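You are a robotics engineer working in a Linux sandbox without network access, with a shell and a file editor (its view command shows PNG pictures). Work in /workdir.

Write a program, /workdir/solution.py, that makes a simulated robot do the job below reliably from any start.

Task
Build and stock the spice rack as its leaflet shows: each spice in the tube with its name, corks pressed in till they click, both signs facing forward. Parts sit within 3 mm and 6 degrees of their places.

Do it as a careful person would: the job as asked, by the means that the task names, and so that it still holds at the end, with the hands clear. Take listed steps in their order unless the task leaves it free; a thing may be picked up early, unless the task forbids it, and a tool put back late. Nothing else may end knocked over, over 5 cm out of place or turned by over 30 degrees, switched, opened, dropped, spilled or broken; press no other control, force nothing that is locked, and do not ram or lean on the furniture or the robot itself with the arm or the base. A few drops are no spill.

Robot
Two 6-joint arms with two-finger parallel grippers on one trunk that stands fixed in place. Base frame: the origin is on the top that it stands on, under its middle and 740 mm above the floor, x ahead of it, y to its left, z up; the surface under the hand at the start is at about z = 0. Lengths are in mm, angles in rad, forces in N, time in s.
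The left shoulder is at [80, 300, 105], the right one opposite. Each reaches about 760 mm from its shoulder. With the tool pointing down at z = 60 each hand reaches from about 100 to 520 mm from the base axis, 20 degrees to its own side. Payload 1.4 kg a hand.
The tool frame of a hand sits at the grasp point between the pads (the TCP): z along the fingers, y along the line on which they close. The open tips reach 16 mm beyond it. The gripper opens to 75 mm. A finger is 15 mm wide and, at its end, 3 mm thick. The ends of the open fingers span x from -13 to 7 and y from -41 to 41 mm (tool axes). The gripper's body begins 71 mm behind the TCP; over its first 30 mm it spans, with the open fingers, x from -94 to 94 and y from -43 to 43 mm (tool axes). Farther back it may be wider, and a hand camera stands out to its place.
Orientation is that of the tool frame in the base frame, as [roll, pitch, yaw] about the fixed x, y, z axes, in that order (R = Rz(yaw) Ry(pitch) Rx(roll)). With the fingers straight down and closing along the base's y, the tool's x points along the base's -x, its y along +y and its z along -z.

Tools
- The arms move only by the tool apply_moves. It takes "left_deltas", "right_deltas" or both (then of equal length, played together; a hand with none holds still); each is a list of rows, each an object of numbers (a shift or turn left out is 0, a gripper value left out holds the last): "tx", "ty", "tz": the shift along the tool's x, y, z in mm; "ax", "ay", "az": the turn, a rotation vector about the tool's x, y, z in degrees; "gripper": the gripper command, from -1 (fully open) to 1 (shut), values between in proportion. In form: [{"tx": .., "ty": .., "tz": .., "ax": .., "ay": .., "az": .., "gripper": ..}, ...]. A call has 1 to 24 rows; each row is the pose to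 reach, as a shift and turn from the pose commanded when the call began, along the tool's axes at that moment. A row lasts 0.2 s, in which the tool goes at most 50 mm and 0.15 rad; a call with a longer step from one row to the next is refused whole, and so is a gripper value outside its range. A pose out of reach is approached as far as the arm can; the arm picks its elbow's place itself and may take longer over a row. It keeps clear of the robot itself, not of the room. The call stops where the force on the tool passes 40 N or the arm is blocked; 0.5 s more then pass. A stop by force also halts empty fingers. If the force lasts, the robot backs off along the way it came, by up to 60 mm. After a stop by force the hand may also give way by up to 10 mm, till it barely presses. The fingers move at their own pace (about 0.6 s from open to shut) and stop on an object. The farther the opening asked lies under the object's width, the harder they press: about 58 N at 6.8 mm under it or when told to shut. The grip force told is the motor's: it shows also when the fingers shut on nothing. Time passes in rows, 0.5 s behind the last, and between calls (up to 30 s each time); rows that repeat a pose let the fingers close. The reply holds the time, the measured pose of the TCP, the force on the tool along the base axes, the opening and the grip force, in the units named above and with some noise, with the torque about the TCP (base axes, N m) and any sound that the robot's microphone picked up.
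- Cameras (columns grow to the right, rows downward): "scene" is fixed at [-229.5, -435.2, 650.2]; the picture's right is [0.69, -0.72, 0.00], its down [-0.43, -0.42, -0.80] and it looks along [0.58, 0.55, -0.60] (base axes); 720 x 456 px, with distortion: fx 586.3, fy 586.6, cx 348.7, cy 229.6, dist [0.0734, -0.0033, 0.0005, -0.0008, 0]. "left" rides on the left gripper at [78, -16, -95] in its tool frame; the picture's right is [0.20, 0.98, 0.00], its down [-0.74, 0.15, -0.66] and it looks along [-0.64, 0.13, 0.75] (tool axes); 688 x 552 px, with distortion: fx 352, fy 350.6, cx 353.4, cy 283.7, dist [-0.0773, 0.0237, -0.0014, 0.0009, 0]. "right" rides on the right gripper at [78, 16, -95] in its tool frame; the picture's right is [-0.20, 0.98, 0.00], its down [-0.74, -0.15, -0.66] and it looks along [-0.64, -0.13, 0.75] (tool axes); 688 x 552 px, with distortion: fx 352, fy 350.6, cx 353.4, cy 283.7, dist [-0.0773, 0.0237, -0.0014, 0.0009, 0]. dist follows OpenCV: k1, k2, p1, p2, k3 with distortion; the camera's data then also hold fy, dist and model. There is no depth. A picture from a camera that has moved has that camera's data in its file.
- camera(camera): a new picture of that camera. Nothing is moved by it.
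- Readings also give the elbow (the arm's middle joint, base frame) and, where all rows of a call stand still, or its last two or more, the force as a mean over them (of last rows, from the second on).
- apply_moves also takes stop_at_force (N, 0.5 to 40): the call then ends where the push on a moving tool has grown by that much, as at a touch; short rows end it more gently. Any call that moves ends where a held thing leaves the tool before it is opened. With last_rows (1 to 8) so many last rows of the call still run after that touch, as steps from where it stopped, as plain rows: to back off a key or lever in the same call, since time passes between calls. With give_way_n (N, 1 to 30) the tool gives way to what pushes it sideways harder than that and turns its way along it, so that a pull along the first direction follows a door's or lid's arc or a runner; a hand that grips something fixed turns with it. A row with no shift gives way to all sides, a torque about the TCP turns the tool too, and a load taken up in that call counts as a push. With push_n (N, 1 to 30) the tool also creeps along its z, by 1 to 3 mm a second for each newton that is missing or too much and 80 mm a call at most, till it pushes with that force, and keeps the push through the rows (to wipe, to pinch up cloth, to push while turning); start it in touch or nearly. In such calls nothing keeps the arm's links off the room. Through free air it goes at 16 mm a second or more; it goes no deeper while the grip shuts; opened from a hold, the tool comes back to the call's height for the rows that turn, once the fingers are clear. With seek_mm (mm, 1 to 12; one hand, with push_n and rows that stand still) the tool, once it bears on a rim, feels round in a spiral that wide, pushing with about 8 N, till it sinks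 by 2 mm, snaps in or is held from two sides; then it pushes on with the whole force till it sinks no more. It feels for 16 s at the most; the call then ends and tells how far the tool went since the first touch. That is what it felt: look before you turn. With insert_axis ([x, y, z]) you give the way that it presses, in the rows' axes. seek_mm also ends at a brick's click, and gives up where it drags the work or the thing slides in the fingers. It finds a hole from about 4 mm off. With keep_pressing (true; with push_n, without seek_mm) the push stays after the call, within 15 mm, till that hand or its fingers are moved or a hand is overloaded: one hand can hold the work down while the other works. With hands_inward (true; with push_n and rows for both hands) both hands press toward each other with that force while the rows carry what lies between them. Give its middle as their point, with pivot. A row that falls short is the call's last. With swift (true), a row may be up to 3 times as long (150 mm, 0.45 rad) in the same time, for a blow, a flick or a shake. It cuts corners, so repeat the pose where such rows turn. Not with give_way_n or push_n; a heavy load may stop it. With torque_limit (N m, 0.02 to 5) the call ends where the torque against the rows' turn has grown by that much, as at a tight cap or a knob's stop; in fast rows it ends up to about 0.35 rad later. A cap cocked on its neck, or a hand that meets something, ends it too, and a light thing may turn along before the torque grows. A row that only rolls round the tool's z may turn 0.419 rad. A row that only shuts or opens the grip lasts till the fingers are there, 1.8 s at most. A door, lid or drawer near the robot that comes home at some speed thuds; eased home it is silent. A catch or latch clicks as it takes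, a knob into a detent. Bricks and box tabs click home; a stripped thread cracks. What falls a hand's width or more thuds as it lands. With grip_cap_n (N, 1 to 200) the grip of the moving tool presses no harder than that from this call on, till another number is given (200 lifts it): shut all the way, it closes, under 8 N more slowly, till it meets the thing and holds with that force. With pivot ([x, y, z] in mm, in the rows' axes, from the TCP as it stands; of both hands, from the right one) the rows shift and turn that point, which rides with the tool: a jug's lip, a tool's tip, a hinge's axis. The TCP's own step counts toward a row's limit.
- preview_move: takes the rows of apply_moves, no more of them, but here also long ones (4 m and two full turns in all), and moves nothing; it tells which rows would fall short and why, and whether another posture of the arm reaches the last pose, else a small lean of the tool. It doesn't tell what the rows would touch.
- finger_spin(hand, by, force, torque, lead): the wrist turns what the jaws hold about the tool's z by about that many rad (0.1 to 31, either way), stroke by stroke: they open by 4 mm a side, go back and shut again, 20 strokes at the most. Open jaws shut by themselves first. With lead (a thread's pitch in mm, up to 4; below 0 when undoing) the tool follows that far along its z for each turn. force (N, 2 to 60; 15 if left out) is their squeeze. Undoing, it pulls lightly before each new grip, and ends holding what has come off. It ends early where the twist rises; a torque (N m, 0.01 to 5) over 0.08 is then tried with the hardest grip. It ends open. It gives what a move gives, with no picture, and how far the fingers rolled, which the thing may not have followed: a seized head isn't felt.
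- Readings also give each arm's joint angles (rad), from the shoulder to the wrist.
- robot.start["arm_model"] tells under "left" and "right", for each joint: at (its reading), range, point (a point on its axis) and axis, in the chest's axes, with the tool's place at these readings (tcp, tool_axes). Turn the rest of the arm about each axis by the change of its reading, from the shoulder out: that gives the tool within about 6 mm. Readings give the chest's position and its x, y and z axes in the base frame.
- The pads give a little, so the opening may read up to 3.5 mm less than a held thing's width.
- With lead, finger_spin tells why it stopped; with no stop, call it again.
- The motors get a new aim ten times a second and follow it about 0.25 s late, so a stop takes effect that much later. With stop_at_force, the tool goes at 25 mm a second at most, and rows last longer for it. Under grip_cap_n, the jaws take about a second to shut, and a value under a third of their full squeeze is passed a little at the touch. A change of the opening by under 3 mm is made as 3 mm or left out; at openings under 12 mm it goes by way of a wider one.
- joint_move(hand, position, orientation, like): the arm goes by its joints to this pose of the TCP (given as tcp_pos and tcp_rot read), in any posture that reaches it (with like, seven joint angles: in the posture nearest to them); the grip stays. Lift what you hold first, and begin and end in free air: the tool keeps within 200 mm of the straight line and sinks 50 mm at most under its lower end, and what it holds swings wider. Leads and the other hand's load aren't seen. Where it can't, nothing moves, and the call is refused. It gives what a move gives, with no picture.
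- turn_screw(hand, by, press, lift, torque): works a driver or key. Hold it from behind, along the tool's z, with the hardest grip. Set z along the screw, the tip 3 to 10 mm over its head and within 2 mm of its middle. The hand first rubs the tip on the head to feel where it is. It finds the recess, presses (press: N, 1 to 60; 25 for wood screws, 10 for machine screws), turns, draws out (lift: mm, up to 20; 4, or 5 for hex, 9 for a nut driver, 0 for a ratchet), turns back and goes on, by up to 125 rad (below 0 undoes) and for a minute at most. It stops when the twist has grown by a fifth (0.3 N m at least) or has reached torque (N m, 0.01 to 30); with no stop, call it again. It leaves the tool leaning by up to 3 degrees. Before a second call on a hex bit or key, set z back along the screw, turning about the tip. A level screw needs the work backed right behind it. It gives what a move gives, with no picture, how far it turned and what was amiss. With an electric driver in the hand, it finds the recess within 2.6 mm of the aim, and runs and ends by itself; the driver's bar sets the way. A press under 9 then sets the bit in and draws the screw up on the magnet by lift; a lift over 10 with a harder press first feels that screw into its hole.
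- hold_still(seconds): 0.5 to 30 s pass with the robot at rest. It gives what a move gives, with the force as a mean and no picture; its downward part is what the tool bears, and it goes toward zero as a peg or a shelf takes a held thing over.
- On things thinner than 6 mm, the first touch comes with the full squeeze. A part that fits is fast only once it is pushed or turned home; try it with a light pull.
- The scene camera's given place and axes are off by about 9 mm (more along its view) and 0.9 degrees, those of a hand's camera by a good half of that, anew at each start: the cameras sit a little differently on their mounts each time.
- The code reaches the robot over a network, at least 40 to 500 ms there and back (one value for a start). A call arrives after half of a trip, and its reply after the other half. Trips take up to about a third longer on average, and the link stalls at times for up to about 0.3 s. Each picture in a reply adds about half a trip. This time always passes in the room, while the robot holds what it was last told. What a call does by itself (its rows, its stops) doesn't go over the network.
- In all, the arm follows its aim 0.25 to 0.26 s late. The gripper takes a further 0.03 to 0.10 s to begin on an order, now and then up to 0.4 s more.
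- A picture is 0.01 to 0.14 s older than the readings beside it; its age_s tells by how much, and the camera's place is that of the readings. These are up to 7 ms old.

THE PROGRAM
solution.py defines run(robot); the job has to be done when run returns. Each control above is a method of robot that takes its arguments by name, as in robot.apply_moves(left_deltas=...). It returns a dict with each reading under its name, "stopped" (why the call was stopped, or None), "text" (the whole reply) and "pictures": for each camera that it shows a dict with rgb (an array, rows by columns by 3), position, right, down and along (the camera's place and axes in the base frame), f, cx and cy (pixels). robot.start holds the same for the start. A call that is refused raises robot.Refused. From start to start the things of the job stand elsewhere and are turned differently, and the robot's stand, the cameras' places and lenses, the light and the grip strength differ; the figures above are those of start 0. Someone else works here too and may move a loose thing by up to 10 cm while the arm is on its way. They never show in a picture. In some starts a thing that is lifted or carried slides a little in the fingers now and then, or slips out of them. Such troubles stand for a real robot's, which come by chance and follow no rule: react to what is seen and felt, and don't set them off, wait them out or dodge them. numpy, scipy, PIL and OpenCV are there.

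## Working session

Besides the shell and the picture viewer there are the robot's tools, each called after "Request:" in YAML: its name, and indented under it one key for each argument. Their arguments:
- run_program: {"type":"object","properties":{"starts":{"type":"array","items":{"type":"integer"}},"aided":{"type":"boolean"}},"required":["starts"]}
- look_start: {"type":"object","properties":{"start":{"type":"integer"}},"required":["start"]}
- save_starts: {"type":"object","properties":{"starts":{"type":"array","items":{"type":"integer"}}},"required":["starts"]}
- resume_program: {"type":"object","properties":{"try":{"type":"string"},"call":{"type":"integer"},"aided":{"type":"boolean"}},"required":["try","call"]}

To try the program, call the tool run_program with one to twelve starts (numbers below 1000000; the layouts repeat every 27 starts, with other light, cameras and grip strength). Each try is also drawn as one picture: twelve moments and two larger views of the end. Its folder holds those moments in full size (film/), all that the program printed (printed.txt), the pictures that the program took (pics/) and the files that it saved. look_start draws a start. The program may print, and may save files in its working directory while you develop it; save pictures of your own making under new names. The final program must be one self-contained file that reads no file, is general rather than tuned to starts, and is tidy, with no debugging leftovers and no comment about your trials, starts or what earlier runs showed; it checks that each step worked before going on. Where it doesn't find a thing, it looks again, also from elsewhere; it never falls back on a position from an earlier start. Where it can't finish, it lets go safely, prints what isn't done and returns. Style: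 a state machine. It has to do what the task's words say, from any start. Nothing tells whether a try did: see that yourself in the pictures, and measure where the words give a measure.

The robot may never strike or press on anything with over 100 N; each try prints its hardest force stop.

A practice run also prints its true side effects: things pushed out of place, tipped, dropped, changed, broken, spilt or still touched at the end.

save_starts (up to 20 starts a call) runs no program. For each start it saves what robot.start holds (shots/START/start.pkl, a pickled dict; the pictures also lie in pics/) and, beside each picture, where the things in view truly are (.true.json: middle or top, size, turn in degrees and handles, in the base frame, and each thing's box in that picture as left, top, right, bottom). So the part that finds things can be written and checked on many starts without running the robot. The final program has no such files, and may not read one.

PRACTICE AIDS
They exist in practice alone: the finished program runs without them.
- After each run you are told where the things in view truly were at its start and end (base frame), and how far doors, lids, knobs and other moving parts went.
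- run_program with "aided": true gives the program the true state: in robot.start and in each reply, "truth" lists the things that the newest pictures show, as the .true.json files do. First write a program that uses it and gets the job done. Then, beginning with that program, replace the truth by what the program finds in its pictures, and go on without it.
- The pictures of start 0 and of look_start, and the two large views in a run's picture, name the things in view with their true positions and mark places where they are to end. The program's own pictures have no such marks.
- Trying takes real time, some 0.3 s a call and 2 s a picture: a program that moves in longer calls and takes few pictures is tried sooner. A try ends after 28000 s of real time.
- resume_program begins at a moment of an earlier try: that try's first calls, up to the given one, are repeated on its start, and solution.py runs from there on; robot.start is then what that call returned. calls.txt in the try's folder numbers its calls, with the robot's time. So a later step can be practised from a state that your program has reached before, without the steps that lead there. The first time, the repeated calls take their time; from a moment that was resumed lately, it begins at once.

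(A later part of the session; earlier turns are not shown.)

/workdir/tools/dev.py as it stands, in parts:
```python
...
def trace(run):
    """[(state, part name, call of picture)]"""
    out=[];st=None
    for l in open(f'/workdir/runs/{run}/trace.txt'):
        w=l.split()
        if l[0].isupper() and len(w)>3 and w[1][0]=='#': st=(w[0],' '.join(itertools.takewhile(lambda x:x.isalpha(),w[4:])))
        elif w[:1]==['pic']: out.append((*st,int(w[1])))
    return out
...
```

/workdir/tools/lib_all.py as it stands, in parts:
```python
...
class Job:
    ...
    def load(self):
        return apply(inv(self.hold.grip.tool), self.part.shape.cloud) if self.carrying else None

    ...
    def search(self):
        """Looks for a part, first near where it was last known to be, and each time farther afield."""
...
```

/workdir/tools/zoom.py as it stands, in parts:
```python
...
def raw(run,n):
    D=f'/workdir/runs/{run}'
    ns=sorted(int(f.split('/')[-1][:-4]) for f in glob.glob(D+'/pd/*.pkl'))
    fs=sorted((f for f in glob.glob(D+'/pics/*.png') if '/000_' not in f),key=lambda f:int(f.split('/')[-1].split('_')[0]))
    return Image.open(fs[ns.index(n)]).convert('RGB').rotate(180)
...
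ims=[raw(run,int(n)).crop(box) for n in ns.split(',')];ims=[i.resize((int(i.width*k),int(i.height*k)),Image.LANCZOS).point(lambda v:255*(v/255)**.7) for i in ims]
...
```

```bash
cd /workdir; cat lib/50_calibrate.py; cat tools/caleval.py | head -60; cat tools/calsum.py | head -30
```

```text
# ---------------------------------------------------------------------------------------------
# Self-calibration
# ---------------------------------------------------------------------------------------------

MOUNT_SPREAD = np.array([4, 4, 6, 0.5 * DEG, 0.5 * DEG, 0.5 * DEG])
ARM_SPREAD = np.r_[np.array([1, 1, 1, 3, 3, 3, 0.2, 0.4]) * DEG, 2.5, 2.5, 2.5, 0.4, 0.3, 0.6, np.full(3, 0.3 * DEG)]
ARM_LEAN = np.array([0, -0.9]) * DEG
PICTURE_SPREAD = np.array([0.35, 0.35, 0.35, 0.1 * DEG, 0.1 * DEG, 0.1 * DEG])


def fit_mount(calibration, pictures):
    """Finds where a camera sits on its hand, from the outline of the fingers. Returns the fit's support."""
    def to_camera(x):
        return inv(calibration.told_mount @ twist(x * MOUNT_SPREAD))

    views = [(p, finger_outline(p.hand, p.gap), to_camera) for p in pictures]
    fit = fit_edges(views, search_edges(views, 6, (14, 14, 8, 8, 4, 4)), (8, 6, 4, 3, 2, 2))
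    calibration.mount = inv(to_camera(fit.x))
    return fit.support


def feature_tracks(pictures):
    """Features seen in three or more pictures, as rows of picture number, track number and ray."""
    sift = cv2.SIFT_create(1400, contrastThreshold=0.02, enable_precise_upscale=True)
    features = []
    for p in pictures:
        mask = cv2.erode(p.clear_mask().astype(np.uint8), np.ones((9, 9), np.uint8))
        keys, looks = sift.detectAndCompute(cv2.cvtColor(p.rgb, cv2.COLOR_RGB2GRAY), mask)
        if len(keys) < 20:
            features.append(None)
        else:
            features.append((p.rays([k.pt for k in keys]), np.sqrt(looks / looks.sum(1, keepdims=True))))
    track_of = {}
    for (i, a), (j, b) in itertools.combinations([f for f in enumerate(features) if f[1] is not None], 2):
        likeness = a[1] @ b[1].T
        first = likeness.argmax(1)
        top = np.sqrt(np.maximum(2 + 2 * np.partition(-likeness, 1, axis=1)[:, :2], 0))
        m = np.flatnonzero((top[:, 0] < 0.75 * top[:, 1]) & (likeness.argmax(0)[first] == np.arange(len(first))))
        m = m[rays_meet(pictures[i].T, a[0][m], pictures[j].T, b[0][first[m]])]
        if len(m) < 12:
            continue
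        _, good = cv2.findEssentialMat(a[0][m], b[0][first[m]], np.eye(3), cv2.RANSAC, 0.999, 0.003, 300)
        if good is None or good.sum() < 10:
            continue
        for k in m[good[:, 0] > 0]:
            one, other = track_of.setdefault((i, k), {i: k}), track_of.setdefault((j, first[k]), {j: first[k]})
            if not one.keys() & other.keys():
                one.update(other)
                track_of.update({key: one for key in other.items()})
    tracks = [t for t in {id(t): t for t in track_of.values()}.values() if len(t) >= 3]
    return np.array([(i, n, *features[i][0][k]) for n, t in enumerate(tracks) for i, k in t.items()]).reshape(-1, 4)


def world_rays(R, rays):
    return unit((R @ np.c_[rays, np.ones(len(rays))][:, :, None])[:, :, 0])


def rays_meet(A, a, B, b):
    """Which pairs of rays could meet, given how roughly the uncalibrated cameras are known."""
    u, v, base = world_rays(A[:3, :3], a), world_rays(B[:3, :3], b), unit(B[:3, 3] - A[:3, 3])
    return (np.abs(np.cross(u, v) @ base) < 0.25) & ((u - v) @ base > -0.2)


class Bundle:
    """Fits the arms' joint offsets, the cameras' poses and the features' places together."""

    def __init__(self, pictures):
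        self.pictures = pictures
        self.calibrations = list({p.hand: p.calibration for p in pictures}.values())
        self.mounts = [c.mount for c in self.calibrations]
        self.x = np.zeros(len(ARM_SPREAD) * len(self.calibrations) + 6 * len(pictures))
        rows = feature_tracks(pictures)
        self.seen_in, self.track, self.ray = rows[:, 0].astype(int), rows[:, 1].astype(int), rows[:, 2:]
        self.points = None
        self.miss = np.zeros(0)
        self.on_table = np.zeros(self.track.max() + 1, bool)

    def camera(self, n, x):
        p = self.pictures[n]
        k = self.calibrations.index(p.calibration)
        arm, own = np.split(x[self.columns(n)] * np.r_[ARM_SPREAD, PICTURE_SPREAD], [len(ARM_SPREAD)])
        p.calibration.set_errors(arm[:6], ARM_LEAN + arm[6:8], arm[8:11])
        p.calibration.mount = twist(arm[11:]) @ self.mounts[k]
        return p.calibration.camera(p.q) @ twist(own)

    def columns(self, n):
        k, size = self.calibrations.index(self.pictures[n].calibration), len(ARM_SPREAD)
        return np.r_[size * k + np.arange(size), size * len(self.calibrations) + 6 * n + np.arange(6)]

    def linearise(self):
        """Brings the pictures' poses up to date, and returns their slopes with respect to x."""
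        G = np.zeros((len(self.pictures), 6, len(self.x)))
        for n, p in enumerate(self.pictures):
            moved = [self.camera(n, self.x + 1e-3 * (np.arange(len(self.x)) == k)) for k in self.columns(n)]
            p.T = self.camera(n, self.x)
            G[n][:, self.columns(n)] = np.array([untwist(inv(p.T) @ T) for T in moved]).T / 1e-3
        return G.reshape(-1, len(self.x))

    def triangulate(self, Ts, weight):
        d = world_rays(Ts[:, :3, :3], self.ray)
        M = (np.eye(3) - d[:, :, None] * d[:, None, :]) * weight[:, None, None]
        A, b = np.zeros((self.track.max() + 1, 3, 3)), np.zeros((self.track.max() + 1, 3, 1))
        np.add.at(A, self.track, M)
        np.add.at(b, self.track, M @ Ts[:, :3, 3:])
        return np.linalg.solve(A + 1e-9 * np.eye(3), b)[:, :, 0]

    def feature_terms(self, tolerance, afresh):
        """The features' normal equations in the cameras' poses, and how to move the features after a step."""
        Ts = np.array([p.T for p in self.pictures])[self.seen_in]
        if afresh:
            self.points = self.triangulate(Ts, np.ones(len(Ts)))
        c = ((self.points[self.track] - Ts[:, :3, 3])[:, None] @ Ts[:, :3, :3])[:, 0]
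        depth, focal = np.maximum(c[:, 2:], 20), self.pictures[0].focal[0]
        r = (c[:, :2] / depth - self.ray) * focal
        self.miss = norm(r) + 1e3 * (c[:, 2] < 60)
        w = (1 / (tolerance ** 2 + self.miss ** 2) * (c[:, 2] > 60))[:, None, None]
        P = np.concatenate([np.tile(np.eye(2), (len(c), 1, 1)), -(c[:, :2] / depth)[:, :, None]], 2) * (focal / depth)[:, None]
        Jp, Jc = P @ Ts[:, :3, :3].transpose(0, 2, 1), np.concatenate([-P, P @ cross_matrix(c)], 2)
        wp, wc = (Jp * w).transpose(0, 2, 1), (Jc * w).transpose(0, 2, 1)
        n, m = len(self.pictures), len(self.points)
        V, U, W = np.zeros((m, 3, 3)), np.zeros((n, 6, 6)), np.zeros((m, n, 6, 3))
        gp, gc = np.zeros((m, 3, 1)), np.zeros((n, 6, 1))
        np.add.at(V, self.track, wp @ Jp)
        np.add.at(gp, self.track, wp @ r[:, :, None])
        np.add.at(U, self.seen_in, wc @ Jc)
        np.add.at(gc, self.seen_in, wc @ r[:, :, None])
        V[:, 2, 2] += self.on_table * 4.0
        gp[:, 2, 0] += self.on_table * 4.0 * self.points[:, 2]
        W[self.track, self.seen_in] = wc @ Jp
        W, self.point_cov = W.reshape(m, 6 * n, 3), np.linalg.inv(V + 1e-6 * np.eye(3))
        WV = W @ self.point_cov
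        H = -np.tensordot(WV, W, ((0, 2), (0, 2)))
        H.reshape(n, 6, n, 6)[np.arange(n), :, np.arange(n)] += U
        return H, gc.ravel() - (WV @ gp).sum(0)[:, 0], lambda step: -(self.point_cov @ gp)[:, :, 0] - step @ WV

    def level_terms(self, part, reach):
        """The normal equations from the edges of a part that lies on the table, and how to move it after a step."""
        size = 6 * len(self.pictures)
        H, g = np.diag(np.r_[np.zeros(size), 0.01, 0.01, 100]), np.zeros(size + 3)
        for n, p in enumerate(self.pictures):
            edges = visible_edges(p, part.shape, part.T, ())
            if len(edges) < 60:
                continue
            miss, weight, J = edge_terms(p, edges, lambda x: inv(p.T @ twist(x[:6])) @ slid(part.T, x[6:]), np.zeros(9), reach)
            w = 0.7 * weight / (1 + (miss / (0.35 * reach)) ** 2) ** 2
            at = np.r_[6 * n + np.arange(6), size + np.arange(3)]
            H[np.ix_(at, at)] += (J.T * w) @ J
            g[at] -= J.T @ (w * miss)
        K = np.linalg.solve(H[size:, size:], np.c_[H[size:, :size], g[size:]])
        return H[:size, :size] - H[:size, size:] @ K[:, :-1], g[:size] - H[:size, size:] @ K[:, -1], K

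    def solve(self, tolerances, flat_parts=()):
        for tolerance in tolerances:
            G = self.linearise()
            H, g, point_step = self.feature_terms(tolerance, tolerance > 4)
            levels = [self.level_terms(part, min(8, 3 * tolerance)) for part in flat_parts]
            H, g = H + sum(terms[0] for terms in levels), g + sum(terms[1] for terms in levels)
            step = -np.linalg.solve(G.T @ H @ G + np.eye(len(self.x)), G.T @ g + self.x)
            self.x += step
            self.points += point_step(G @ step)
            for part, (_, _, K) in zip(flat_parts, levels):
                part.T = slid(part.T, -K @ np.r_[G @ step, 1])
        self.linearise()
        for p in self.pictures:
            p.clear = None

    def sure(self):
        """Which features have a well-known place."""
        return (np.bincount(self.track, self.miss < 1.0) >= 3) & (np.trace(self.point_cov, axis1=1, axis2=2) < 25)

    def mark_table(self):
        """Marks the features that lie on the table top, so that it sets the level from then on."""
        low = np.flatnonzero(self.sure() & (np.abs(self.points[:, 2]) < 12) & (norm(self.points[:, :2]) < 900))
        plane = best_plane(self.points[low], Z, 3 * DEG, 1.0)
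        if plane is not None:
            over = self.points[low] @ plane[:3] - plane[3]
            if np.sum(np.abs(over) < 1.5) > 50 + 4 * np.sum(over < -2.5):
                self.on_table[low[np.abs(over) < 1.5]] = True


def best_plane(points, normal, spread, tolerance):
    """The plane with about that normal that most of the points lie on, as its normal and its offset."""
    if len(points) < 20:
        return None
    a, b, c = points[np.random.default_rng(0).integers(len(points), size=(3, 1500))]
    n = unit(np.cross(b - a, c - a))
    n *= np.sign(n @ normal)[:, None]
    near = (np.abs(points @ n.T - (a * n).sum(1)) < tolerance) & (n @ normal > math.cos(spread))
    on = points[near[:, near.sum(0).argmax()]]
    if len(on) < 20:
        return None
    n = np.linalg.svd(on - on.mean(0), full_matrices=False)[2][2]
    return np.r_[n, on.mean(0) @ n] * np.sign(n @ normal)

from dev import *
import lib_all as LA
g=np.arange(-2,2.01,0.04);GX,GY=np.meshgrid(g,g)
def zero(rows,grip,cal):
    bad=np.zeros_like(GX)
    for T,q,t in rows:
        if t is None: continue
        z=np.degrees((cal.tool(q)@inv(grip))[:2,2]);d=np.hypot(GX+z[0],GY+z[1]);bad+=np.maximum(np.abs(d-t['tilt'])-0.5,0)**2
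    w=np.exp(-(bad-bad.min())/(2*0.07**2));return np.array([(w*GX).sum(),(w*GY).sum()])/w.sum()
VAR={'none':((0,0),(1e-4,1e-4)),'zero':((0,0),(.3,1.2)),'mean':((0,-.9),(.2,.4))}
for run in sys.argv[1:]:
  for v,(m,sd) in VAR.items():
    LA.ARM_LEAN[:]=np.array(m)*DEG;LA.ARM_SPREAD[6:8]=np.array(sd)*DEG
    arms,P,tr=run_survey(run);B=Bench();B.learn(P)
    out=dict(lean=[np.degrees(turn_vector(a.calibration.footing[:3,:3]))[:2] for a in arms],surv=[(p.name,off(p,tr)) for p in B.parts],spot=[],tilt=[])
    for st,name,n in trace(run):
        if st not in('REACH','GRASP') or 'sign' in name: continue
        p=run_pic(run,n,arms);part=[x for x in B.parts if x.name==name][0]
        c=[t for t in p.truth if is_named(part,t) and t['tilt']<3]
        if not c: continue
        T=min((true_pose(t) for t in c),key=lambda T:norm(T[:3,3]-p.calibration.tool(p.q)[:3,3]))
        F,fit=locate_widely(p,part.shape,T,level_spreads(part.shape,T,(2.5,5)),(),pose(None,apply(T,part.shape.middle)))
        if fit.support>.5: out['spot'].append((name,p.hand,np.degrees(p.q[0]),apply(F,part.shape.middle)-apply(T,part.shape.middle),np.degrees(F[:2,2]),fit.support))
    if os.path.exists(f'/workdir/runs/{run}/tilt.pkl'):
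        for o in pickle.load(open(f'/workdir/runs/{run}/tilt.pkl','rb')):
            if o['tag']=='drop': continue
            T=o['rows'][0][0];a=unit(-T[:3,0]*[1,1,0])[:2];M=np.array([a,[-a[1],a[0]]])
            out['tilt'].append((o['name'],o['tag'],M@zero(o['rows'],o['grips'][0],arms[0].calibration)))
    pickle.dump(out,open(f'/workdir/view/ce_{run}_{v}.pkl','wb'));print(run,v,*out['lean'],flush=True)
import pickle,glob,sys,numpy as np
np.set_printoptions(precision=2,suppress=True,linewidth=200)
for v in sys.argv[1:]:
    O=[pickle.load(open(f,'rb')) for f in sorted(glob.glob(f'/workdir/view/ce_*_{v}.pkl'))]
    S=np.array([e for o in O for n,e in o['surv']]);ok=np.linalg.norm(S,axis=1)<10
    print(v,len(O),'survey found %.3f'%ok.mean(),'mean',S[ok].mean(0),'sd',S[ok].std(0))
    sp=[s for o in O for s in o['spot']];E=np.array([s[3] for s in sp]);j=np.array([s[2] for s in sp]);K=np.array([s[4] for s in sp])
    for lo,hi in((-200,-45),(-45,-15),(-15,15),(15,45),(45,200)):
        m=(j>lo)&(j<=hi);print('   j1',lo,hi,m.sum(),'mean',E[m].mean(0),'sd',E[m].std(0),'sup %.3f'%np.mean([s[5] for s,k in zip(sp,m) if k]))
    for tag in('pick','place'):
        T=np.array([t[2] for o in O for t in o['tilt'] if t[1]==tag]);print('  ',tag,T.mean(0),T.std(0))
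    D=np.array([b[2]-a[2] for o in O for a,b in zip(o['tilt'][::2],o['tilt'][1::2])]);print('   diff',D.mean(0),D.std(0))
```

```bash
cd /workdir; python tools/calsum.py none mean; cat > /tmp/t1.py <<'EOF'
import pickle,glob,numpy as np
np.set_printoptions(precision=2,suppress=True,linewidth=200)
for f in sorted(glob.glob('/workdir/view/ce_*_mean.pkl')):
    o=pickle.load(open(f,'rb'))
    if o['tilt']: print(f[17:-9],' | '.join('%s %s %s'%(a[0][:3],a[2],b[2]) for a,b in zip(o['tilt'][::2],o['tilt'][1::2])))
EOF
python /tmp/t1.py; cat lib/20_hand.py; sed -n 95,220p lib/10_geometry.py
```

```text
none 10 survey found 0.967 mean [0.36 0.33 0.31] sd [0.84 1.07 0.96]
   j1 -200 -45 75 mean [0.6  0.19 2.02] sd [1.02 0.91 1.16] sup 0.731
   j1 -45 -15 45 mean [0.43 0.87 0.88] sd [0.96 1.14 1.7 ] sup 0.725
   j1 -15 15 75 mean [-0.06  1.46  0.88] sd [1.02 0.78 1.35] sup 0.688
   j1 15 45 46 mean [0.13 0.54 0.96] sd [2.4  2.12 1.19] sup 0.710
   j1 45 200 39 mean [-0.61  2.21  3.75] sd [1.75 1.14 2.65] sup 0.712
   pick [-0.02  0.06] [0.1  0.45]
   place [ 0.07 -0.39] [0.37 0.4 ]
   diff [ 0.09 -0.45] [0.32 0.29]
mean 10 survey found 0.967 mean [ 1.05  0.11 -0.09] sd [0.59 0.75 0.71]
   j1 -200 -45 75 mean [1.88 0.42 0.67] sd [1.07 1.09 0.89] sup 0.737
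   j1 -45 -15 45 mean [1.86 0.95 1.2 ] sd [1.05 1.22 1.92] sup 0.721
   j1 -15 15 74 mean [1.04 1.25 1.16] sd [0.9  0.88 1.61] sup 0.690
   j1 15 45 48 mean [1.42 0.4  0.4 ] sd [1.95 1.4  0.87] sup 0.706
   j1 45 200 39 mean [0.49 1.5  1.29] sd [1.25 1.57 1.69] sup 0.748
   pick [ 0.69 -0.05] [0.24 0.09]
   place [0.74 0.03] [0.25 0.1 ]
   diff [0.05 0.09] [0.08 0.09]
039_start100 cin [ 0.68 -0.05] [ 0.83 -0.04] | van [ 0.62 -0.06] [ 0.66 -0.03] | lem [ 0.76 -0.1 ] [ 0.84 -0.09]
039_start103 cin [ 1.06 -0.1 ] [ 1.08 -0.09] | van [ 0.91 -0.1 ] [0.88 0.03] | lem [ 0.78 -0.08] [0.86 0.02]
039_start112 cin [0.54 0.06] [0.63 0.1 ] | van [0.56 0.08] [0.7  0.18] | lem [0.5  0.04] [0.57 0.34]
039_start147 cin [ 0.56 -0.22] [0.71 0.02] | van [ 0.33 -0.08] [ 0.45 -0.06] | lem [ 0.63 -0.09] [ 0.7  -0.05]
039_start153 cin [ 1.1  -0.17] [ 1.   -0.05] | van [0.74 0.04] [0.78 0.03] | lem [ 0.71 -0.02] [0.65 0.02]
039_start208 cin [ 0.65 -0.05] [0.78 0.06] | van [0.81 0.07] [0.85 0.04] | lem [ 0.89 -0.04] [0.91 0.12]
039_start216 cin [0.87 0.04] [0.81 0.21] | van [0.91 0.14] [0.94 0.21] | lem [0.91 0.02] [1.12 0.04]
039_start219 cin [ 0.47 -0.11] [ 0.41 -0.07] | van [ 0.17 -0.13] [ 0.27 -0.08] | lem [-0.08 -0.27] [-0.17  0.08]
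039_start228 cin [ 0.66 -0.09] [ 0.67 -0.06] | van [0.74 0.09] [0.81 0.05] | lem [ 0.74 -0.08] [0.76 0.05]
039_start94 cin [ 0.86 -0.09] [ 0.96 -0.01] | van [ 0.67 -0.11] [0.77 0.06] | lem [ 0.81 -0.11] [ 0.92 -0.  ]

# ---------------------------------------------------------------------------------------------
# The shape of a hand, in tool axes
# ---------------------------------------------------------------------------------------------

OPEN = 75.0


def prism(near, far, step=9.0):
    """Points all over a piece that runs between two rectangles, each given as (z, x0, x1, y0, y1)."""
    near, far = np.array(near, float), np.array(far, float)
    rings = []
    for z, x0, x1, y0, y1 in np.linspace(near, far, math.ceil(abs(far[0] - near[0]) / step) + 1):
        p = grid(*(np.linspace(a, b, math.ceil((b - a) / step) + 1) for a, b in ((x0, x1), (y0, y1))), [z])
        rings.append(p[np.isin(p[:, 0], (x0, x1)) | np.isin(p[:, 1], (y0, y1)) | (z == near[0])])
    return np.vstack(rings)


FINGER_PIECES = (prism((16, -8, 5.5, 0, 3), (-12, -31, 5.5, 0, 7.7), 7),
                 prism((-12, -31, 5.5, 0, 7.7), (-38, -55, 5.5, 0, 18.6), 13),
                 prism((-38, -55, 5.5, 0, 18.6), (-72, -94, 5.5, 0, 30), 18))
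PALM_PIECES = (prism((-68, -94, 6, -48, 48), (-104, -94, 6, -48, 48), 18),
               prism((-104, -75, -13, -31, 31), (-170, -75, -13, -31, 31), 22))
CAMERA_PIECES = (prism((-78, 62, 100, -38, 8), (-125, 62, 112, -38, 8), 18),
                 prism((-105, 0, 62, -25, 5), (-130, 0, 62, -25, 5), 22))
PALM_SECTION = grid(np.linspace(-94, 100, 40), [0], [-67])
FINGER_LINES = {"tip": ((5.06, 3.0, 14.8), (5.27, 6.9, -7.9)), "flank": ((5.32, 9.0, -15.3), (5.39, 22.5, -47.7)),
                "back": ((-13.2, -0.2, 7.5), (-50.5, 2.3, -33.4)), "end": ((3.9, 0.9, 16.0), (4.3, 2.1, 16.0))}


def finger_points(points, gap, side):
    return (np.asarray(points) + [0, gap / 2, 0]) * [1, side, 1]


def fingers(gap):
    return [finger_points(piece, gap, side) for piece in FINGER_PIECES for side in (-1, 1)]


@functools.cache
def hand_cloud(hand, gap):
    return np.vstack(fingers(gap) + list(PALM_PIECES) + [piece * [1, SIDE[hand], 1] for piece in CAMERA_PIECES])


def distance_from_rod(points, a, b):
    share = np.clip((points - a) @ (b - a) / ((b - a) @ (b - a)), 0, 1)
    return norm(points - a - share[:, None] * (b - a))


def berth(hand, q, gap, load=None):
    """About how much nearer a hand and its load may come to the arm's own foot and upper link, or to the post."""
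    frames = links(hand, q)
    foot, start, elbow = (frame[:3, 3] for frame in frames[:3])
    rods = ((foot + (0, -72, -89), foot + (0, 72, -89), 44), (foot - 40 * Z, start, 45), (start, elbow, 34), (ORIGIN, 55 * Z, 52))
    points = apply(frames[-1], np.vstack([(78, -16 * SIDE[hand], -95), *fingers(gap), *([] if load is None else [load])]))
    camera_radius = 20 * (np.arange(len(points)) == 0)
    return min((distance_from_rod(points, a, b) - camera_radius).min() - radius for a, b, radius in rods)


def finger_outline(hand, gap):
    """Samples of those edges of the fingers that their own camera sees against the background."""
    samples = []
    for side in (-1, 1):
        for name, (a, b) in FINGER_LINES.items():
            if name == "back" and gap < (60 if side * SIDE[hand] < 0 else 30):
                continue
            samples.append(line(finger_points(a, gap, side), finger_points(b, gap, side), 2.0))
    return np.vstack(samples)


def norm(v):
    return np.linalg.norm(v, axis=-1)


def unit(v):
    v = np.asarray(v, float)
    return v / np.maximum(norm(v), 1e-9)[..., None]


def angle_between(u, v):
    return math.acos(np.clip(unit(u) @ unit(v), -1, 1))


def cross_matrix(v):
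    return np.cross(np.eye(3), v[..., None, :])


def grid(*axes):
    return np.stack(np.meshgrid(*axes, indexing="ij"), -1).reshape(-1, len(axes)).astype(float)


# ---------------------------------------------------------------------------------------------
# Kinematics
# ---------------------------------------------------------------------------------------------

SIDE = {"left": 1.0, "right": -1.0}
JOINT_LOW = np.array([-2.58, -1.535, 0.035, -1.535, -1.535, -2.059])
JOINT_HIGH = np.array([2.58, 2.059, 3.054, 1.535, 1.535, 2.059])
JOINT_AXIS = (2, 1, 1, 1, 0, 2)
UPPER_ARM = 264.0
FOREARM = np.array([-60.0, 0.0, 245.0])
WRIST = 74.0
TOOL = np.array([44.0, 0.0, 166.3])
LINK_MASSES = ((1, 1.47, (0, 0, 132)), (2, 0.98, (-55, 0, 121)), (3, 0.47, (0, 0, 55)),
               (4, 0.40, (20, 0, 5)), (5, 0.75, (5, 0, 85)))
FLEX = np.array([0, 0.035, 0.06, 0.2, 0.7, 0]) * DEG
STIFFNESS = np.array([80, 80, 80, 10, 10, 10]) * 1000.0


def shoulder(hand):
    return np.array([60.0, 300.0 * SIDE[hand], 105.0])


def links(hand, q):
    """The frames of the six links, and last that of the tool."""
    steps = (pose(rot_z(q[0]), shoulder(hand)), pose(rot_y(q[1]), 20 * X), pose(rot_y(q[2]), UPPER_ARM * Z),
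             pose(rot_y(q[3]), FOREARM), pose(rot_x(q[4]), WRIST * Z), pose(rot_z(q[5])), pose(None, TOOL))
    return list(itertools.accumulate(steps, np.matmul))


def inverse(hand, T):
    """The elbow-up joint angles for a tool pose, or None if it is too far off."""
    w = T[:3, 3] - T[:3, :3] @ TOOL - shoulder(hand)
    swing = math.atan2(w[1], w[0])
    M = rot_z(-swing) @ T[:3, :3]
    pitch = math.atan2(M[0, 2], M[2, 2]) % (2 * math.pi)
    out = math.hypot(w[0], w[1]) - 20 - WRIST * math.sin(pitch)
    up = w[2] - WRIST * math.cos(pitch)
    fore = math.hypot(FOREARM[0], FOREARM[2])
    c = (out * out + up * up - UPPER_ARM ** 2 - fore ** 2) / (2 * UPPER_ARM * fore)
    if abs(c) > 1:
        return None
    bend = math.acos(c)
    lift = math.atan2(out, up) - math.atan2(fore * math.sin(bend), UPPER_ARM + fore * c)
    elbow = bend + math.atan2(-FOREARM[0], FOREARM[2])
    return np.array([swing, lift, elbow, pitch - lift - elbow, -math.asin(max(-1.0, min(1.0, M[1, 2]))),
                     math.atan2(M[1, 0], M[1, 1])])


def joint_room(q):
    return float(min((q - JOINT_LOW).min(), (JOINT_HIGH - q).min()))


def jacobian(hand, q, point):
    """How a point that rides on the tool moves with each joint, in mm a rad."""
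    frames = links(hand, q)
    p = apply(frames[-1], point)
    return np.array([np.cross(frame[:3, axis], p - frame[:3, 3]) for frame, axis in zip(frames, JOINT_AXIS)]).T


def sag(hand, q):
    """How far each joint bends under the weight of the arm."""
    frames = links(hand, q)
    torque = np.zeros(6)
    for link, mass, centre in LINK_MASSES:
        p = apply(frames[link], centre)
        for j in range(link + 1):
            lever, axis = p - frames[j][:3, 3], frames[j][:3, JOINT_AXIS[j]]
            torque[j] += 9.81e-3 * mass * (lever[0] * axis[1] - lever[1] * axis[0])
    return FLEX * torque


def polar_pose(hand, swing, out, height, tilt, roll=0, side=0):
    """A tool pose around an arm's own axis; the angles are in degrees."""
    R = rot_z(swing * DEG) @ rot_y(math.pi - tilt * DEG) @ rot_x(side * DEG) @ rot_z(roll * DEG)
    return pose(R, shoulder(hand) * [1, 1, 0] + rot_z(swing * DEG) @ [out, 0, height])


class Calibration:
    """What turns an arm's readings into the true poses of its tool and its camera."""

    def __init__(self, hand, told_mount):
        self.hand = hand
        self.told_mount = told_mount
        self.mount = told_mount
        self.offsets = np.zeros(6)
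        self.footing = np.eye(4)

    def set_errors(self, offsets, lean, miss_at_home):
        """The whole arm leans a little. The readings are nearly right about the tool's place in the middle of its range."""
        home = polar_pose(self.hand, 0, 340, 120, 0)
        self.offsets, self.footing = offsets, pose(turn(np.r_[lean, 0]))
        self.footing[:3, 3] = home[:3, 3] + miss_at_home - self.tool(inverse(self.hand, home))[:3, 3]

    def tool(self, q):
        return self.footing @ links(self.hand, q + self.offsets + sag(self.hand, q))[-1]

    def camera(self, q):
        return self.tool(q) @ self.mount

    def angles(self, T):
        """The joint readings at which the tool truly has this pose, or None."""
        q = inverse(self.hand, inv(self.footing) @ T)
        return None if q is None else q - self.offsets - sag(self.hand, q - self.offsets)
```

```bash
cd /workdir; awk '/^REACH.*vanilla/,/^REACH.*cork/' runs/043_start267/trace.txt | cut -c1-140; for s in 260 268; do echo == $s; awk '/^REACH.*vanilla/,/^REACH.*cork/' runs/043_start$s/trace.txt | grep -E "look_at_grip|judge|gap|^[A-Z]|centred"| cut -c1-140; done
```

```text
REACH #296 t858 r752 vanilla [345.5 238.3   4.3]
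   pic 299
    spot         sup 0.65 n 111 [ 0.5  1.1  0.  -0.  -0.   0. ] w2.5
GRASP #299 t862 r755 vanilla
   pic 303
    spot         sup 0.54 n 113 [-0.2 -0.4  0.4 -0.   0.   0. ] w1.5
   gap 10.6
   pic 308
    look_at_grip sup 0.55 n  91 [-0.9 -0.1 -0.1  0.  -0.  -0. ] w2.5
CARRY #308 t881 r762 vanilla
AIM #309 t885 r764 vanilla 0
   pic 310
    look_at_grip sup 0.54 n  91 [ 0.1  0.  -0.1  0.   0.  -0. ] w2.5
    locate_holder sup 0.72 n 237 [-0.  -0.4  0.1  0.  -0.  -0.1] w2.5
    tube_sway    sup 0.73 n  67 [-0.  -0.   0.   0.2 -0.1  0. ] w0.5
   sway [-0.4  0.1  0. ]
   pic 314
    look_at_grip sup 0.57 n  91 [ 0.1  0.1 -0.2  0.  -0.  -0. ] w2.5
    locate_holder sup 0.74 n 241 [ 0.4 -0.1  0.2  0.  -0.   0.1] w2.5
    tube_sway    sup 0.71 n  67 [-0.   0.   0.   0.1 -0.1  0. ] w0.5
   sway [-0.3  0.2  0. ]
   sink 54.0 True [ 1.7 -1.4 53.4 -0.1 -0.1  0.2] [1.1 0.1]
   sink 0 True [ 0.9 -1.5  0.1 -0.1 -0.   0.1] [1.1 0.1]
CENTRE #323 t950 r796 vanilla
   pic 324
    look_at_grip sup 0.70 n  42 [ 1.3 -0.1 -3.   0.1  1.9 -0.1] w5
    locate_holder sup 0.72 n 327 [ 0.1  0.1  0.9  0.1 -0.   0.1] w2.5
    tube_sway    sup 0.73 n  65 [-0.  -0.1 -0.   0.1 -0.1  0. ] w0.5
   sway [-0.4  0.2 -0. ]
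   centred 328 [ 0.9 -0.7  0.1 -0.2 -0.  -0.3] [1.1 0.1]
RELEASE #328 t973 r809 vanilla
CHECK #330 t976 r810 vanilla
   pic 331
    locate_holder sup 0.74 n 320 [ 0.2 -0.1  0.6  0.  -0.  -0. ] w2.5
    judge:vanilla sup 0.32 n  27 [ 1.2  1.5  0.4 -1.8  2.2  0. ] w3
   plan lemongrass l20(0.3,0.3) cpu86
REACH #334 t976 r812 lemongrass [255.3 237.6   3.9]
   pic 337
    spot         sup 0.80 n  65 [0.8 0.6 0.1 0.  0.  0. ] w2.5
GRASP #337 t981 r814 lemongrass
   pic 341
    spot         sup 0.72 n  65 [ 0.5 -0.2  0.3  0.   0.   0. ] w1.5
   gap 10.6
   pic 346
    look_at_grip sup 0.77 n  57 [-1.3 -0.   0.1  0.  -0.  -0. ] w2.5
CARRY #346 t999 r822 lemongrass
AIM #347 t1004 r824 lemongrass 0
   pic 348
    look_at_grip sup 0.72 n  57 [-0.1 -0.  -0.5  0.   0.  -0. ] w2.5
    locate_holder sup 0.67 n 144 [ 1.  -0.3 -0.2  0.  -0.   0.1] w2.5
    tube_sway    sup 0.70 n  66 [ 0.1 -0.   0.   0.   0.3  0. ] w0.5
   sway [ 0.1 -0.5  0. ]
   pic 350
    look_at_grip sup 0.72 n  57 [ 0.   0.  -0.5  0.   0.  -0. ] w2.5
    locate_holder sup 0.69 n 142 [ 1.   0.1 -0.4 -0.  -0.   0.1] w2.5
    tube_sway    sup 0.70 n  66 [ 0.1 -0.   0.   0.1  0.3  0. ] w0.5
   sway [ 0.  -0.6  0. ]
   sink 54.0 True [ 1.3 -2.1 50.9  0.1  0.3 -0.1] [2.1 0.2]
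   sink 0 True [ 1.8 -1.3 -0.9  0.2  0.  -0.1] [2.1 0.2]
CENTRE #359 t1059 r849 lemongrass
   pic 360
    look_at_grip sup 0.65 n  27 [-0.1  0.1 -0.  -0.  -0.   0. ] w2.5
    locate_holder sup 0.65 n 195 [-0.1 -0.7  0.4  0.   0.  -0. ] w2.5
    tube_sway    sup 0.67 n  57 [ 0.1  0.   0.  -0.1  0.4  0. ] w0.5
   sway [ 0.3 -0.7  0. ]
   centred 363 [ 1.5 -1.3  0.4 -0.2 -0.   0. ] [2.1 0.2]
RELEASE #363 t1076 r857 lemongrass
CHECK #365 t1079 r858 lemongrass
   pic 366
    locate_holder sup 0.68 n 202 [ 0.8  1.   0.8  0.  -0.   0.1] w2.5
    judge:lemongrass sup 0.62 n  29 [ 0.2  1.3  0.2 -1.   0.2  0. ] w3
   plan cork of the red tube l14(0.2,0.2) cpu90
REACH #366 t1079 r860 cork of the red tube [ 171.7 -133.8   -0. ]
== 260
REACH #317 t986 r786 vanilla [337.7 248.8   4.4]
GRASP #320 t991 r789 vanilla
   gap 10.6
    look_at_grip sup 0.61 n  90 [-0.6  0.3 -0.2  0.  -0.  -0. ] w2.5
CARRY #328 t1004 r796 vanilla
AIM #329 t1009 r798 vanilla 0
    look_at_grip sup 0.65 n  91 [ 3.3 -0.1 -4.3  0.1 -3.3 -0. ] w12
    look_at_grip sup 0.62 n  92 [-0.   0.1  0.1 -0.  -0.   0. ] w2.5
CENTRE #341 t1065 r829 vanilla
    look_at_grip sup 0.70 n  43 [ 0.1  0.1 -0.  -0.   0.   0. ] w2.5
   centred 343 [ 1.3 -0.8 -0.  -0.2 -0.1  0. ] [1.1 0.2]
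RELEASE #343 t1071 r833 vanilla
CHECK #345 t1074 r835 vanilla
    judge:vanilla sup 0.67 n  27 [-0.8  1.3  0.3 -1.6 -0.3  0. ] w3
REACH #348 t1074 r837 lemongrass [247.3 248.7   4.4]
GRASP #351 t1080 r840 lemongrass
   gap 10.3
    look_at_grip sup 0.59 n  56 [ 3.   0.8 -0.  -0.   0.   0. ] w2.5
CARRY #361 t1104 r850 lemongrass
AIM #362 t1110 r853 lemongrass 0
    look_at_grip sup 0.82 n  57 [ 1.3 -0.3 -3.9  0.4 -0.9 -0.2] w5
    look_at_grip sup 0.78 n  57 [ 0.1  0.1 -0.2 -0.   0.   0. ] w2.5
CENTRE #377 t1182 r887 lemongrass
    look_at_grip sup 0.76 n  31 [ 0.3  0.2 -0.2 -0.   0.   0. ] w2.5
   centred 383 [ 2.6 -1.1 -0.6  0.   0.   0. ] [2.1 0.4]
RELEASE #383 t1210 r901 lemongrass
CHECK #385 t1213 r902 lemongrass
    judge:lemongrass sup 0.42 n  30 [-2.6  2.9  0.6 -3.6 -2.7  0. ] w3
REACH #387 t1213 r911 cork of the red tube [138.7 -36.8   0.7]
== 268
REACH #292 t933 r784 vanilla [345.4 234.7   4. ]
GRASP #295 t939 r787 vanilla
   gap 10.6
    look_at_grip sup 0.60 n  87 [-0.8  0.3 -0.2  0.  -0.  -0. ] w2.5
CARRY #304 t960 r796 vanilla
AIM #305 t965 r798 vanilla 0
    look_at_grip sup 0.65 n  88 [ 3.  -0.1 -3.3 -0.  -3.4  0. ] w12
    look_at_grip sup 0.66 n  87 [ 0.   0.1 -0.  -0.   0.   0. ] w2.5
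CENTRE #320 t1040 r835 vanilla
    look_at_grip sup 0.69 n  38 [ 0.1  0.  -0.1 -0.   0.   0. ] w2.5
   centred 325 [ 1.1 -0.8  0.3 -0.1 -0.  -0.2] [1.1 0.2]
RELEASE #325 t1064 r846 vanilla
CHECK #327 t1068 r847 vanilla
    judge:vanilla sup 0.44 n  27 [ 0.4  1.8  0.4 -2.8  0.7  0. ] w3
REACH #331 t1068 r849 lemongrass [255.4 240.    3.7]
GRASP #334 t1075 r851 lemongrass
   gap 10.6
    look_at_grip sup 0.87 n  54 [-1.2  0.4 -0.6  0.   0.  -0. ] w2.5
CARRY #343 t1096 r859 lemongrass
AIM #344 t1102 r862 lemongrass 0
    look_at_grip sup 0.83 n  54 [ 0.1  0.  -0.2  0.  -0.  -0. ] w2.5
    look_at_grip sup 0.85 n  54 [ 0.  0. -0.  0. -0. -0.] w2.5
CENTRE #355 t1154 r886 lemongrass
    look_at_grip sup 0.82 n  27 [ 0.2  0.  -0.1 -0.   0.   0. ] w2.5
   centred 359 [ 1.6 -1.1 -0.9  0.1 -0.1 -0.1] [2.1 0.4]
RELEASE #359 t1172 r895 lemongrass
CHECK #361 t1176 r896 lemongrass
    judge:lemongrass sup 0.38 n  29 [-1.6  1.1 -0.  -1.4 -2.   0. ] w3
REACH #364 t1176 r902 cork of the red tube [102.3   9.   -0.1]
```

```bash
cd /workdir; grep -n "def locate_widely" -A22 lib/40_vision.py; cat tools/zoom.py; awk '/^REACH.*vanilla/,/^CENTRE/' runs/043_start260/trace.txt | grep -E "pic|look_at"; awk '/^REACH.*vanilla/,/^CENTRE/' runs/043_start268/trace.txt | grep -E "pic|look_at"; grep -h "look_at_grip" runs/04[013]_start*/trace.txt | grep -v "w2.5" | wc -l;  grep -h "look_at_grip" runs/04[013]_start*/trace.txt | wc -l
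```

```text
208:def locate_widely(picture, shape, T, spreads, others, frame, slacks=(6, 3)):
209-    """Like locate, with ever wider spreads (in mm and degrees). A wider one has to fit clearly better to win."""
210-    best = None
211-    for spread in spreads:
212-        found = locate([picture], shape, T, np.multiply(spread, [1, 1, 1, DEG, DEG, DEG]), others, slacks, frame)
213-        if best is None or found[1].support * min(found[1].count / (best[1].count + 1), 1) > best[1].support + 0.1:
214-            best = found
215-        if best[1].support > 0.75:
216-            break
217-        slacks = (slacks[0] + 4, *slacks)
218-    return best
219-
import sys,os,glob
from PIL import Image
def raw(run,n):
    D=f'/workdir/runs/{run}'
    ns=sorted(int(f.split('/')[-1][:-4]) for f in glob.glob(D+'/pd/*.pkl'))
    fs=sorted((f for f in glob.glob(D+'/pics/*.png') if '/000_' not in f),key=lambda f:int(f.split('/')[-1].split('_')[0]))
    return Image.open(fs[ns.index(n)]).convert('RGB').rotate(180)
run,ns=sys.argv[1].split(':');box=tuple(map(int,sys.argv[2].split(',')));k=float(sys.argv[3])
ims=[raw(run,int(n)).crop(box) for n in ns.split(',')];ims=[i.resize((int(i.width*k),int(i.height*k)),Image.LANCZOS).point(lambda v:255*(v/255)**.7) for i in ims]
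W=Image.new('RGB',(sum(i.width for i in ims),ims[0].height))
for j,i in enumerate(ims): W.paste(i,(j*i.width,0))
W.save('/workdir/view/a.png')
   pic 320
   pic 324
   pic 328
    look_at_grip sup 0.61 n  90 [-0.6  0.3 -0.2  0.  -0.  -0. ] w2.5
   pic 330
    look_at_grip sup 0.65 n  91 [ 3.3 -0.1 -4.3  0.1 -3.3 -0. ] w12
   pic 334
    look_at_grip sup 0.62 n  92 [-0.   0.1  0.1 -0.  -0.   0. ] w2.5
   pic 295
   pic 299
   pic 304
    look_at_grip sup 0.60 n  87 [-0.8  0.3 -0.2  0.  -0.  -0. ] w2.5
   pic 306
    look_at_grip sup 0.65 n  88 [ 3.  -0.1 -3.3 -0.  -3.4  0. ] w12
   pic 310
    look_at_grip sup 0.66 n  87 [ 0.   0.1 -0.  -0.   0.   0. ] w2.5
29
2136
```

```bash
cd /workdir; cat > /tmp/w.py <<'EOF'
import glob,re
for run in sorted(glob.glob('runs/04[013]_start*')):
    st=name=pic=None
    for l in open(run+'/trace.txt'):
        m=re.match(r'([A-Z_]+) #\d+ t\d+ r\d+ ([a-z ]+)',l)
        if m: st,name=m[1],m[2].strip()
        if l.startswith('   pic'): pic=l.split()[1]
        if 'look_at_grip' in l:
            v=[float(x) for x in re.search(r'\[(.*)\]',l)[1].split()]
            if 'w2.5' not in l or abs(v[2])>2: print(run[5:],st,name[:14],pic,l.strip()[12:])
EOF
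python /tmp/w.py
```

```text
040_start128 AIM header sign 981  sup 0.87 n  87 [-3.  -0.   5.9  0.2 -0.5  0.2] w5
040_start128 AIM header sign 1011  sup 0.91 n  87 [-3.5  0.6  9.   0.2 -0.5  0.1] w12
040_start149 AIM right upright 117  sup 0.69 n  67 [-0.4  0.4  1.6 -0.  -0.5  0.1] w12
040_start216 AIM vanilla 411  sup 0.61 n  95 [ 2.2 -0.1 -1.5  0.3 -1.3 -0.1] w5
040_start230 GRASP header sign 517  sup 0.86 n 137 [10.8 -0.3  0.1  0.   0.1 -0.1] w5
040_start97 AIM lemongrass 341  sup 0.78 n  55 [ 0.7 -0.1 -3.4  0.1 -0.2 -0. ] w5
040_start97 AIM cork of the re 379  sup 0.66 n  88 [ 2.8 -0.  -1.2 -0.  -5.  -0. ] w12
041_start236 AIM right upright 148  sup 0.68 n  73 [ 2.4  0.1  4.8  0.1 -0.7 -0.1] w5
041_start239 AIM right upright 123  sup 0.69 n  41 [-1.2  0.6  0.5  0.  -1.5  0.2] w5
041_start239 AIM top rail 143  sup 0.74 n 159 [  1.7   0.    1.3   0.1 -11.8   0.1] w5
041_start241 AIM left upright 102  sup 0.65 n  76 [-2.7  0.6  0.4 -0.  -4.6  0.1] w5
041_start241 AIM lemongrass 368  sup 0.84 n  54 [ 2.1 -0.  -3.5  0.1 -1.2 -0.1] w12
041_start242 AIM top rail 150  sup 0.69 n 163 [ 1.   0.   3.3  0.2 -0.1 -0.2] w2.5
041_start242 AIM red tube 198  sup 0.62 n  70 [ 1.9 -0.2  2.2 -0.  -0.3  0. ] w2.5
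041_start242 AIM vanilla 322  sup 0.61 n  94 [ 2.8  0.1 -0.6  0.1 -3.2 -0. ] w5
041_start242 AIM price sign 496  sup 0.80 n  69 [ 2.  -0.2 -3.4  0.  -1.   0. ] w5
041_start244 AIM top rail 152  sup 0.80 n 179 [ 1.1 -0.   2.8  0.1 -0.  -0.1] w2.5
043_start259 AIM left upright 86  sup 0.77 n  70 [ 3.7  0.2  4.1 -0.2 -0.3  0. ] w5
043_start260 AIM vanilla 330  sup 0.65 n  91 [ 3.3 -0.1 -4.3  0.1 -3.3 -0. ] w12
043_start260 AIM lemongrass 363  sup 0.82 n  57 [ 1.3 -0.3 -3.9  0.4 -0.9 -0.2] w5
043_start260 AIM cork of the bl 437  sup 0.83 n  82 [ 1.1 -0.1 -0.1  0.1 -3.3 -0. ] w5
043_start262 SET_DOWN top rail 88  sup 0.80 n 147 [ 0.4 -0.   1.4  0.1 -2.2  0. ] w5
043_start262 AIM left upright 146  sup 0.61 n  71 [ 3.3  0.1  4.5 -0.1 -0.1  0. ] w5
043_start262 AIM top rail 211  sup 0.77 n 163 [ 0.4  0.   2.6  0.1  0.  -0.1] w2.5
043_start262 GRASP vanilla 371  sup 0.66 n  89 [ 1.4  0.4 -2.   0.1 -2.8 -0. ] w5
043_start263 AIM right upright 133  sup 0.84 n  43 [-2.1  0.2  1.5 -0.1 -1.5  0.1] w5
043_start263 AIM top rail 150  sup 0.82 n 179 [ 0.6 -0.1  2.5  0.2 -0.2  0.1] w2.5
043_start266 AIM left upright 86  sup 0.68 n  77 [ 5.9 -0.2  7.8 -0.3 -5.9 -0. ] w5
043_start266 AIM top rail 147  sup 0.72 n 163 [ 0.6  0.1  5.4  0.1 -5.5  0.1] w5
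043_start266 AIM header sign 537  sup 0.85 n 112 [-1.3  0.6  0.4 -0.5 -0.7  0.3] w5
043_start267 AIM red tube 196  sup 0.68 n  54 [-13.3   0.1   8.   -0.1  14.3   0. ] w12
043_start267 CENTRE vanilla 324  sup 0.70 n  42 [ 1.3 -0.1 -3.   0.1  1.9 -0.1] w5
043_start268 AIM vanilla 306  sup 0.65 n  88 [ 3.  -0.1 -3.3 -0.  -3.4  0. ] w12
043_start269 GRASP left upright 86  sup 0.82 n  73 [ 5.8 -0.2  2.3  0.   0.1 -0.1] w2.5
043_start269 AIM right upright 120  sup 0.72 n  73 [ 4.4 -0.1  6.7 -0.1 -2.4 -0.1] w5
```

```bash
cd /workdir; python - <<'EOF'
import sys;sys.argv=['x','043_start260:328,330','260,230,400,480','2'];exec(open('tools/zoom.py').read())
from PIL import Image
sets=[('043_start260',(328,330,342)),('043_start268',(304,306,321)),('043_start267',(308,314,324))]
box=(270,215,370,400);k=3
W=Image.new('RGB',(300*3+20,1),'white');ims=[]
for run,ns in sets:
    for n in ns:
        i=raw(run,n).crop(box);ims.append(i.resize((i.width*k*2//3,i.height*k*2//3),Image.LANCZOS).point(lambda v:255*(v/255)**.7))
W=Image.new('RGB',(sum(i.width for i in ims),ims[0].height))
for j,i in enumerate(ims): W.paste(i,(j*i.width,0))
W.save('view/b.png');raw('043_start260',330).save('view/c.png')
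EOF
```

```text
(no output)
```

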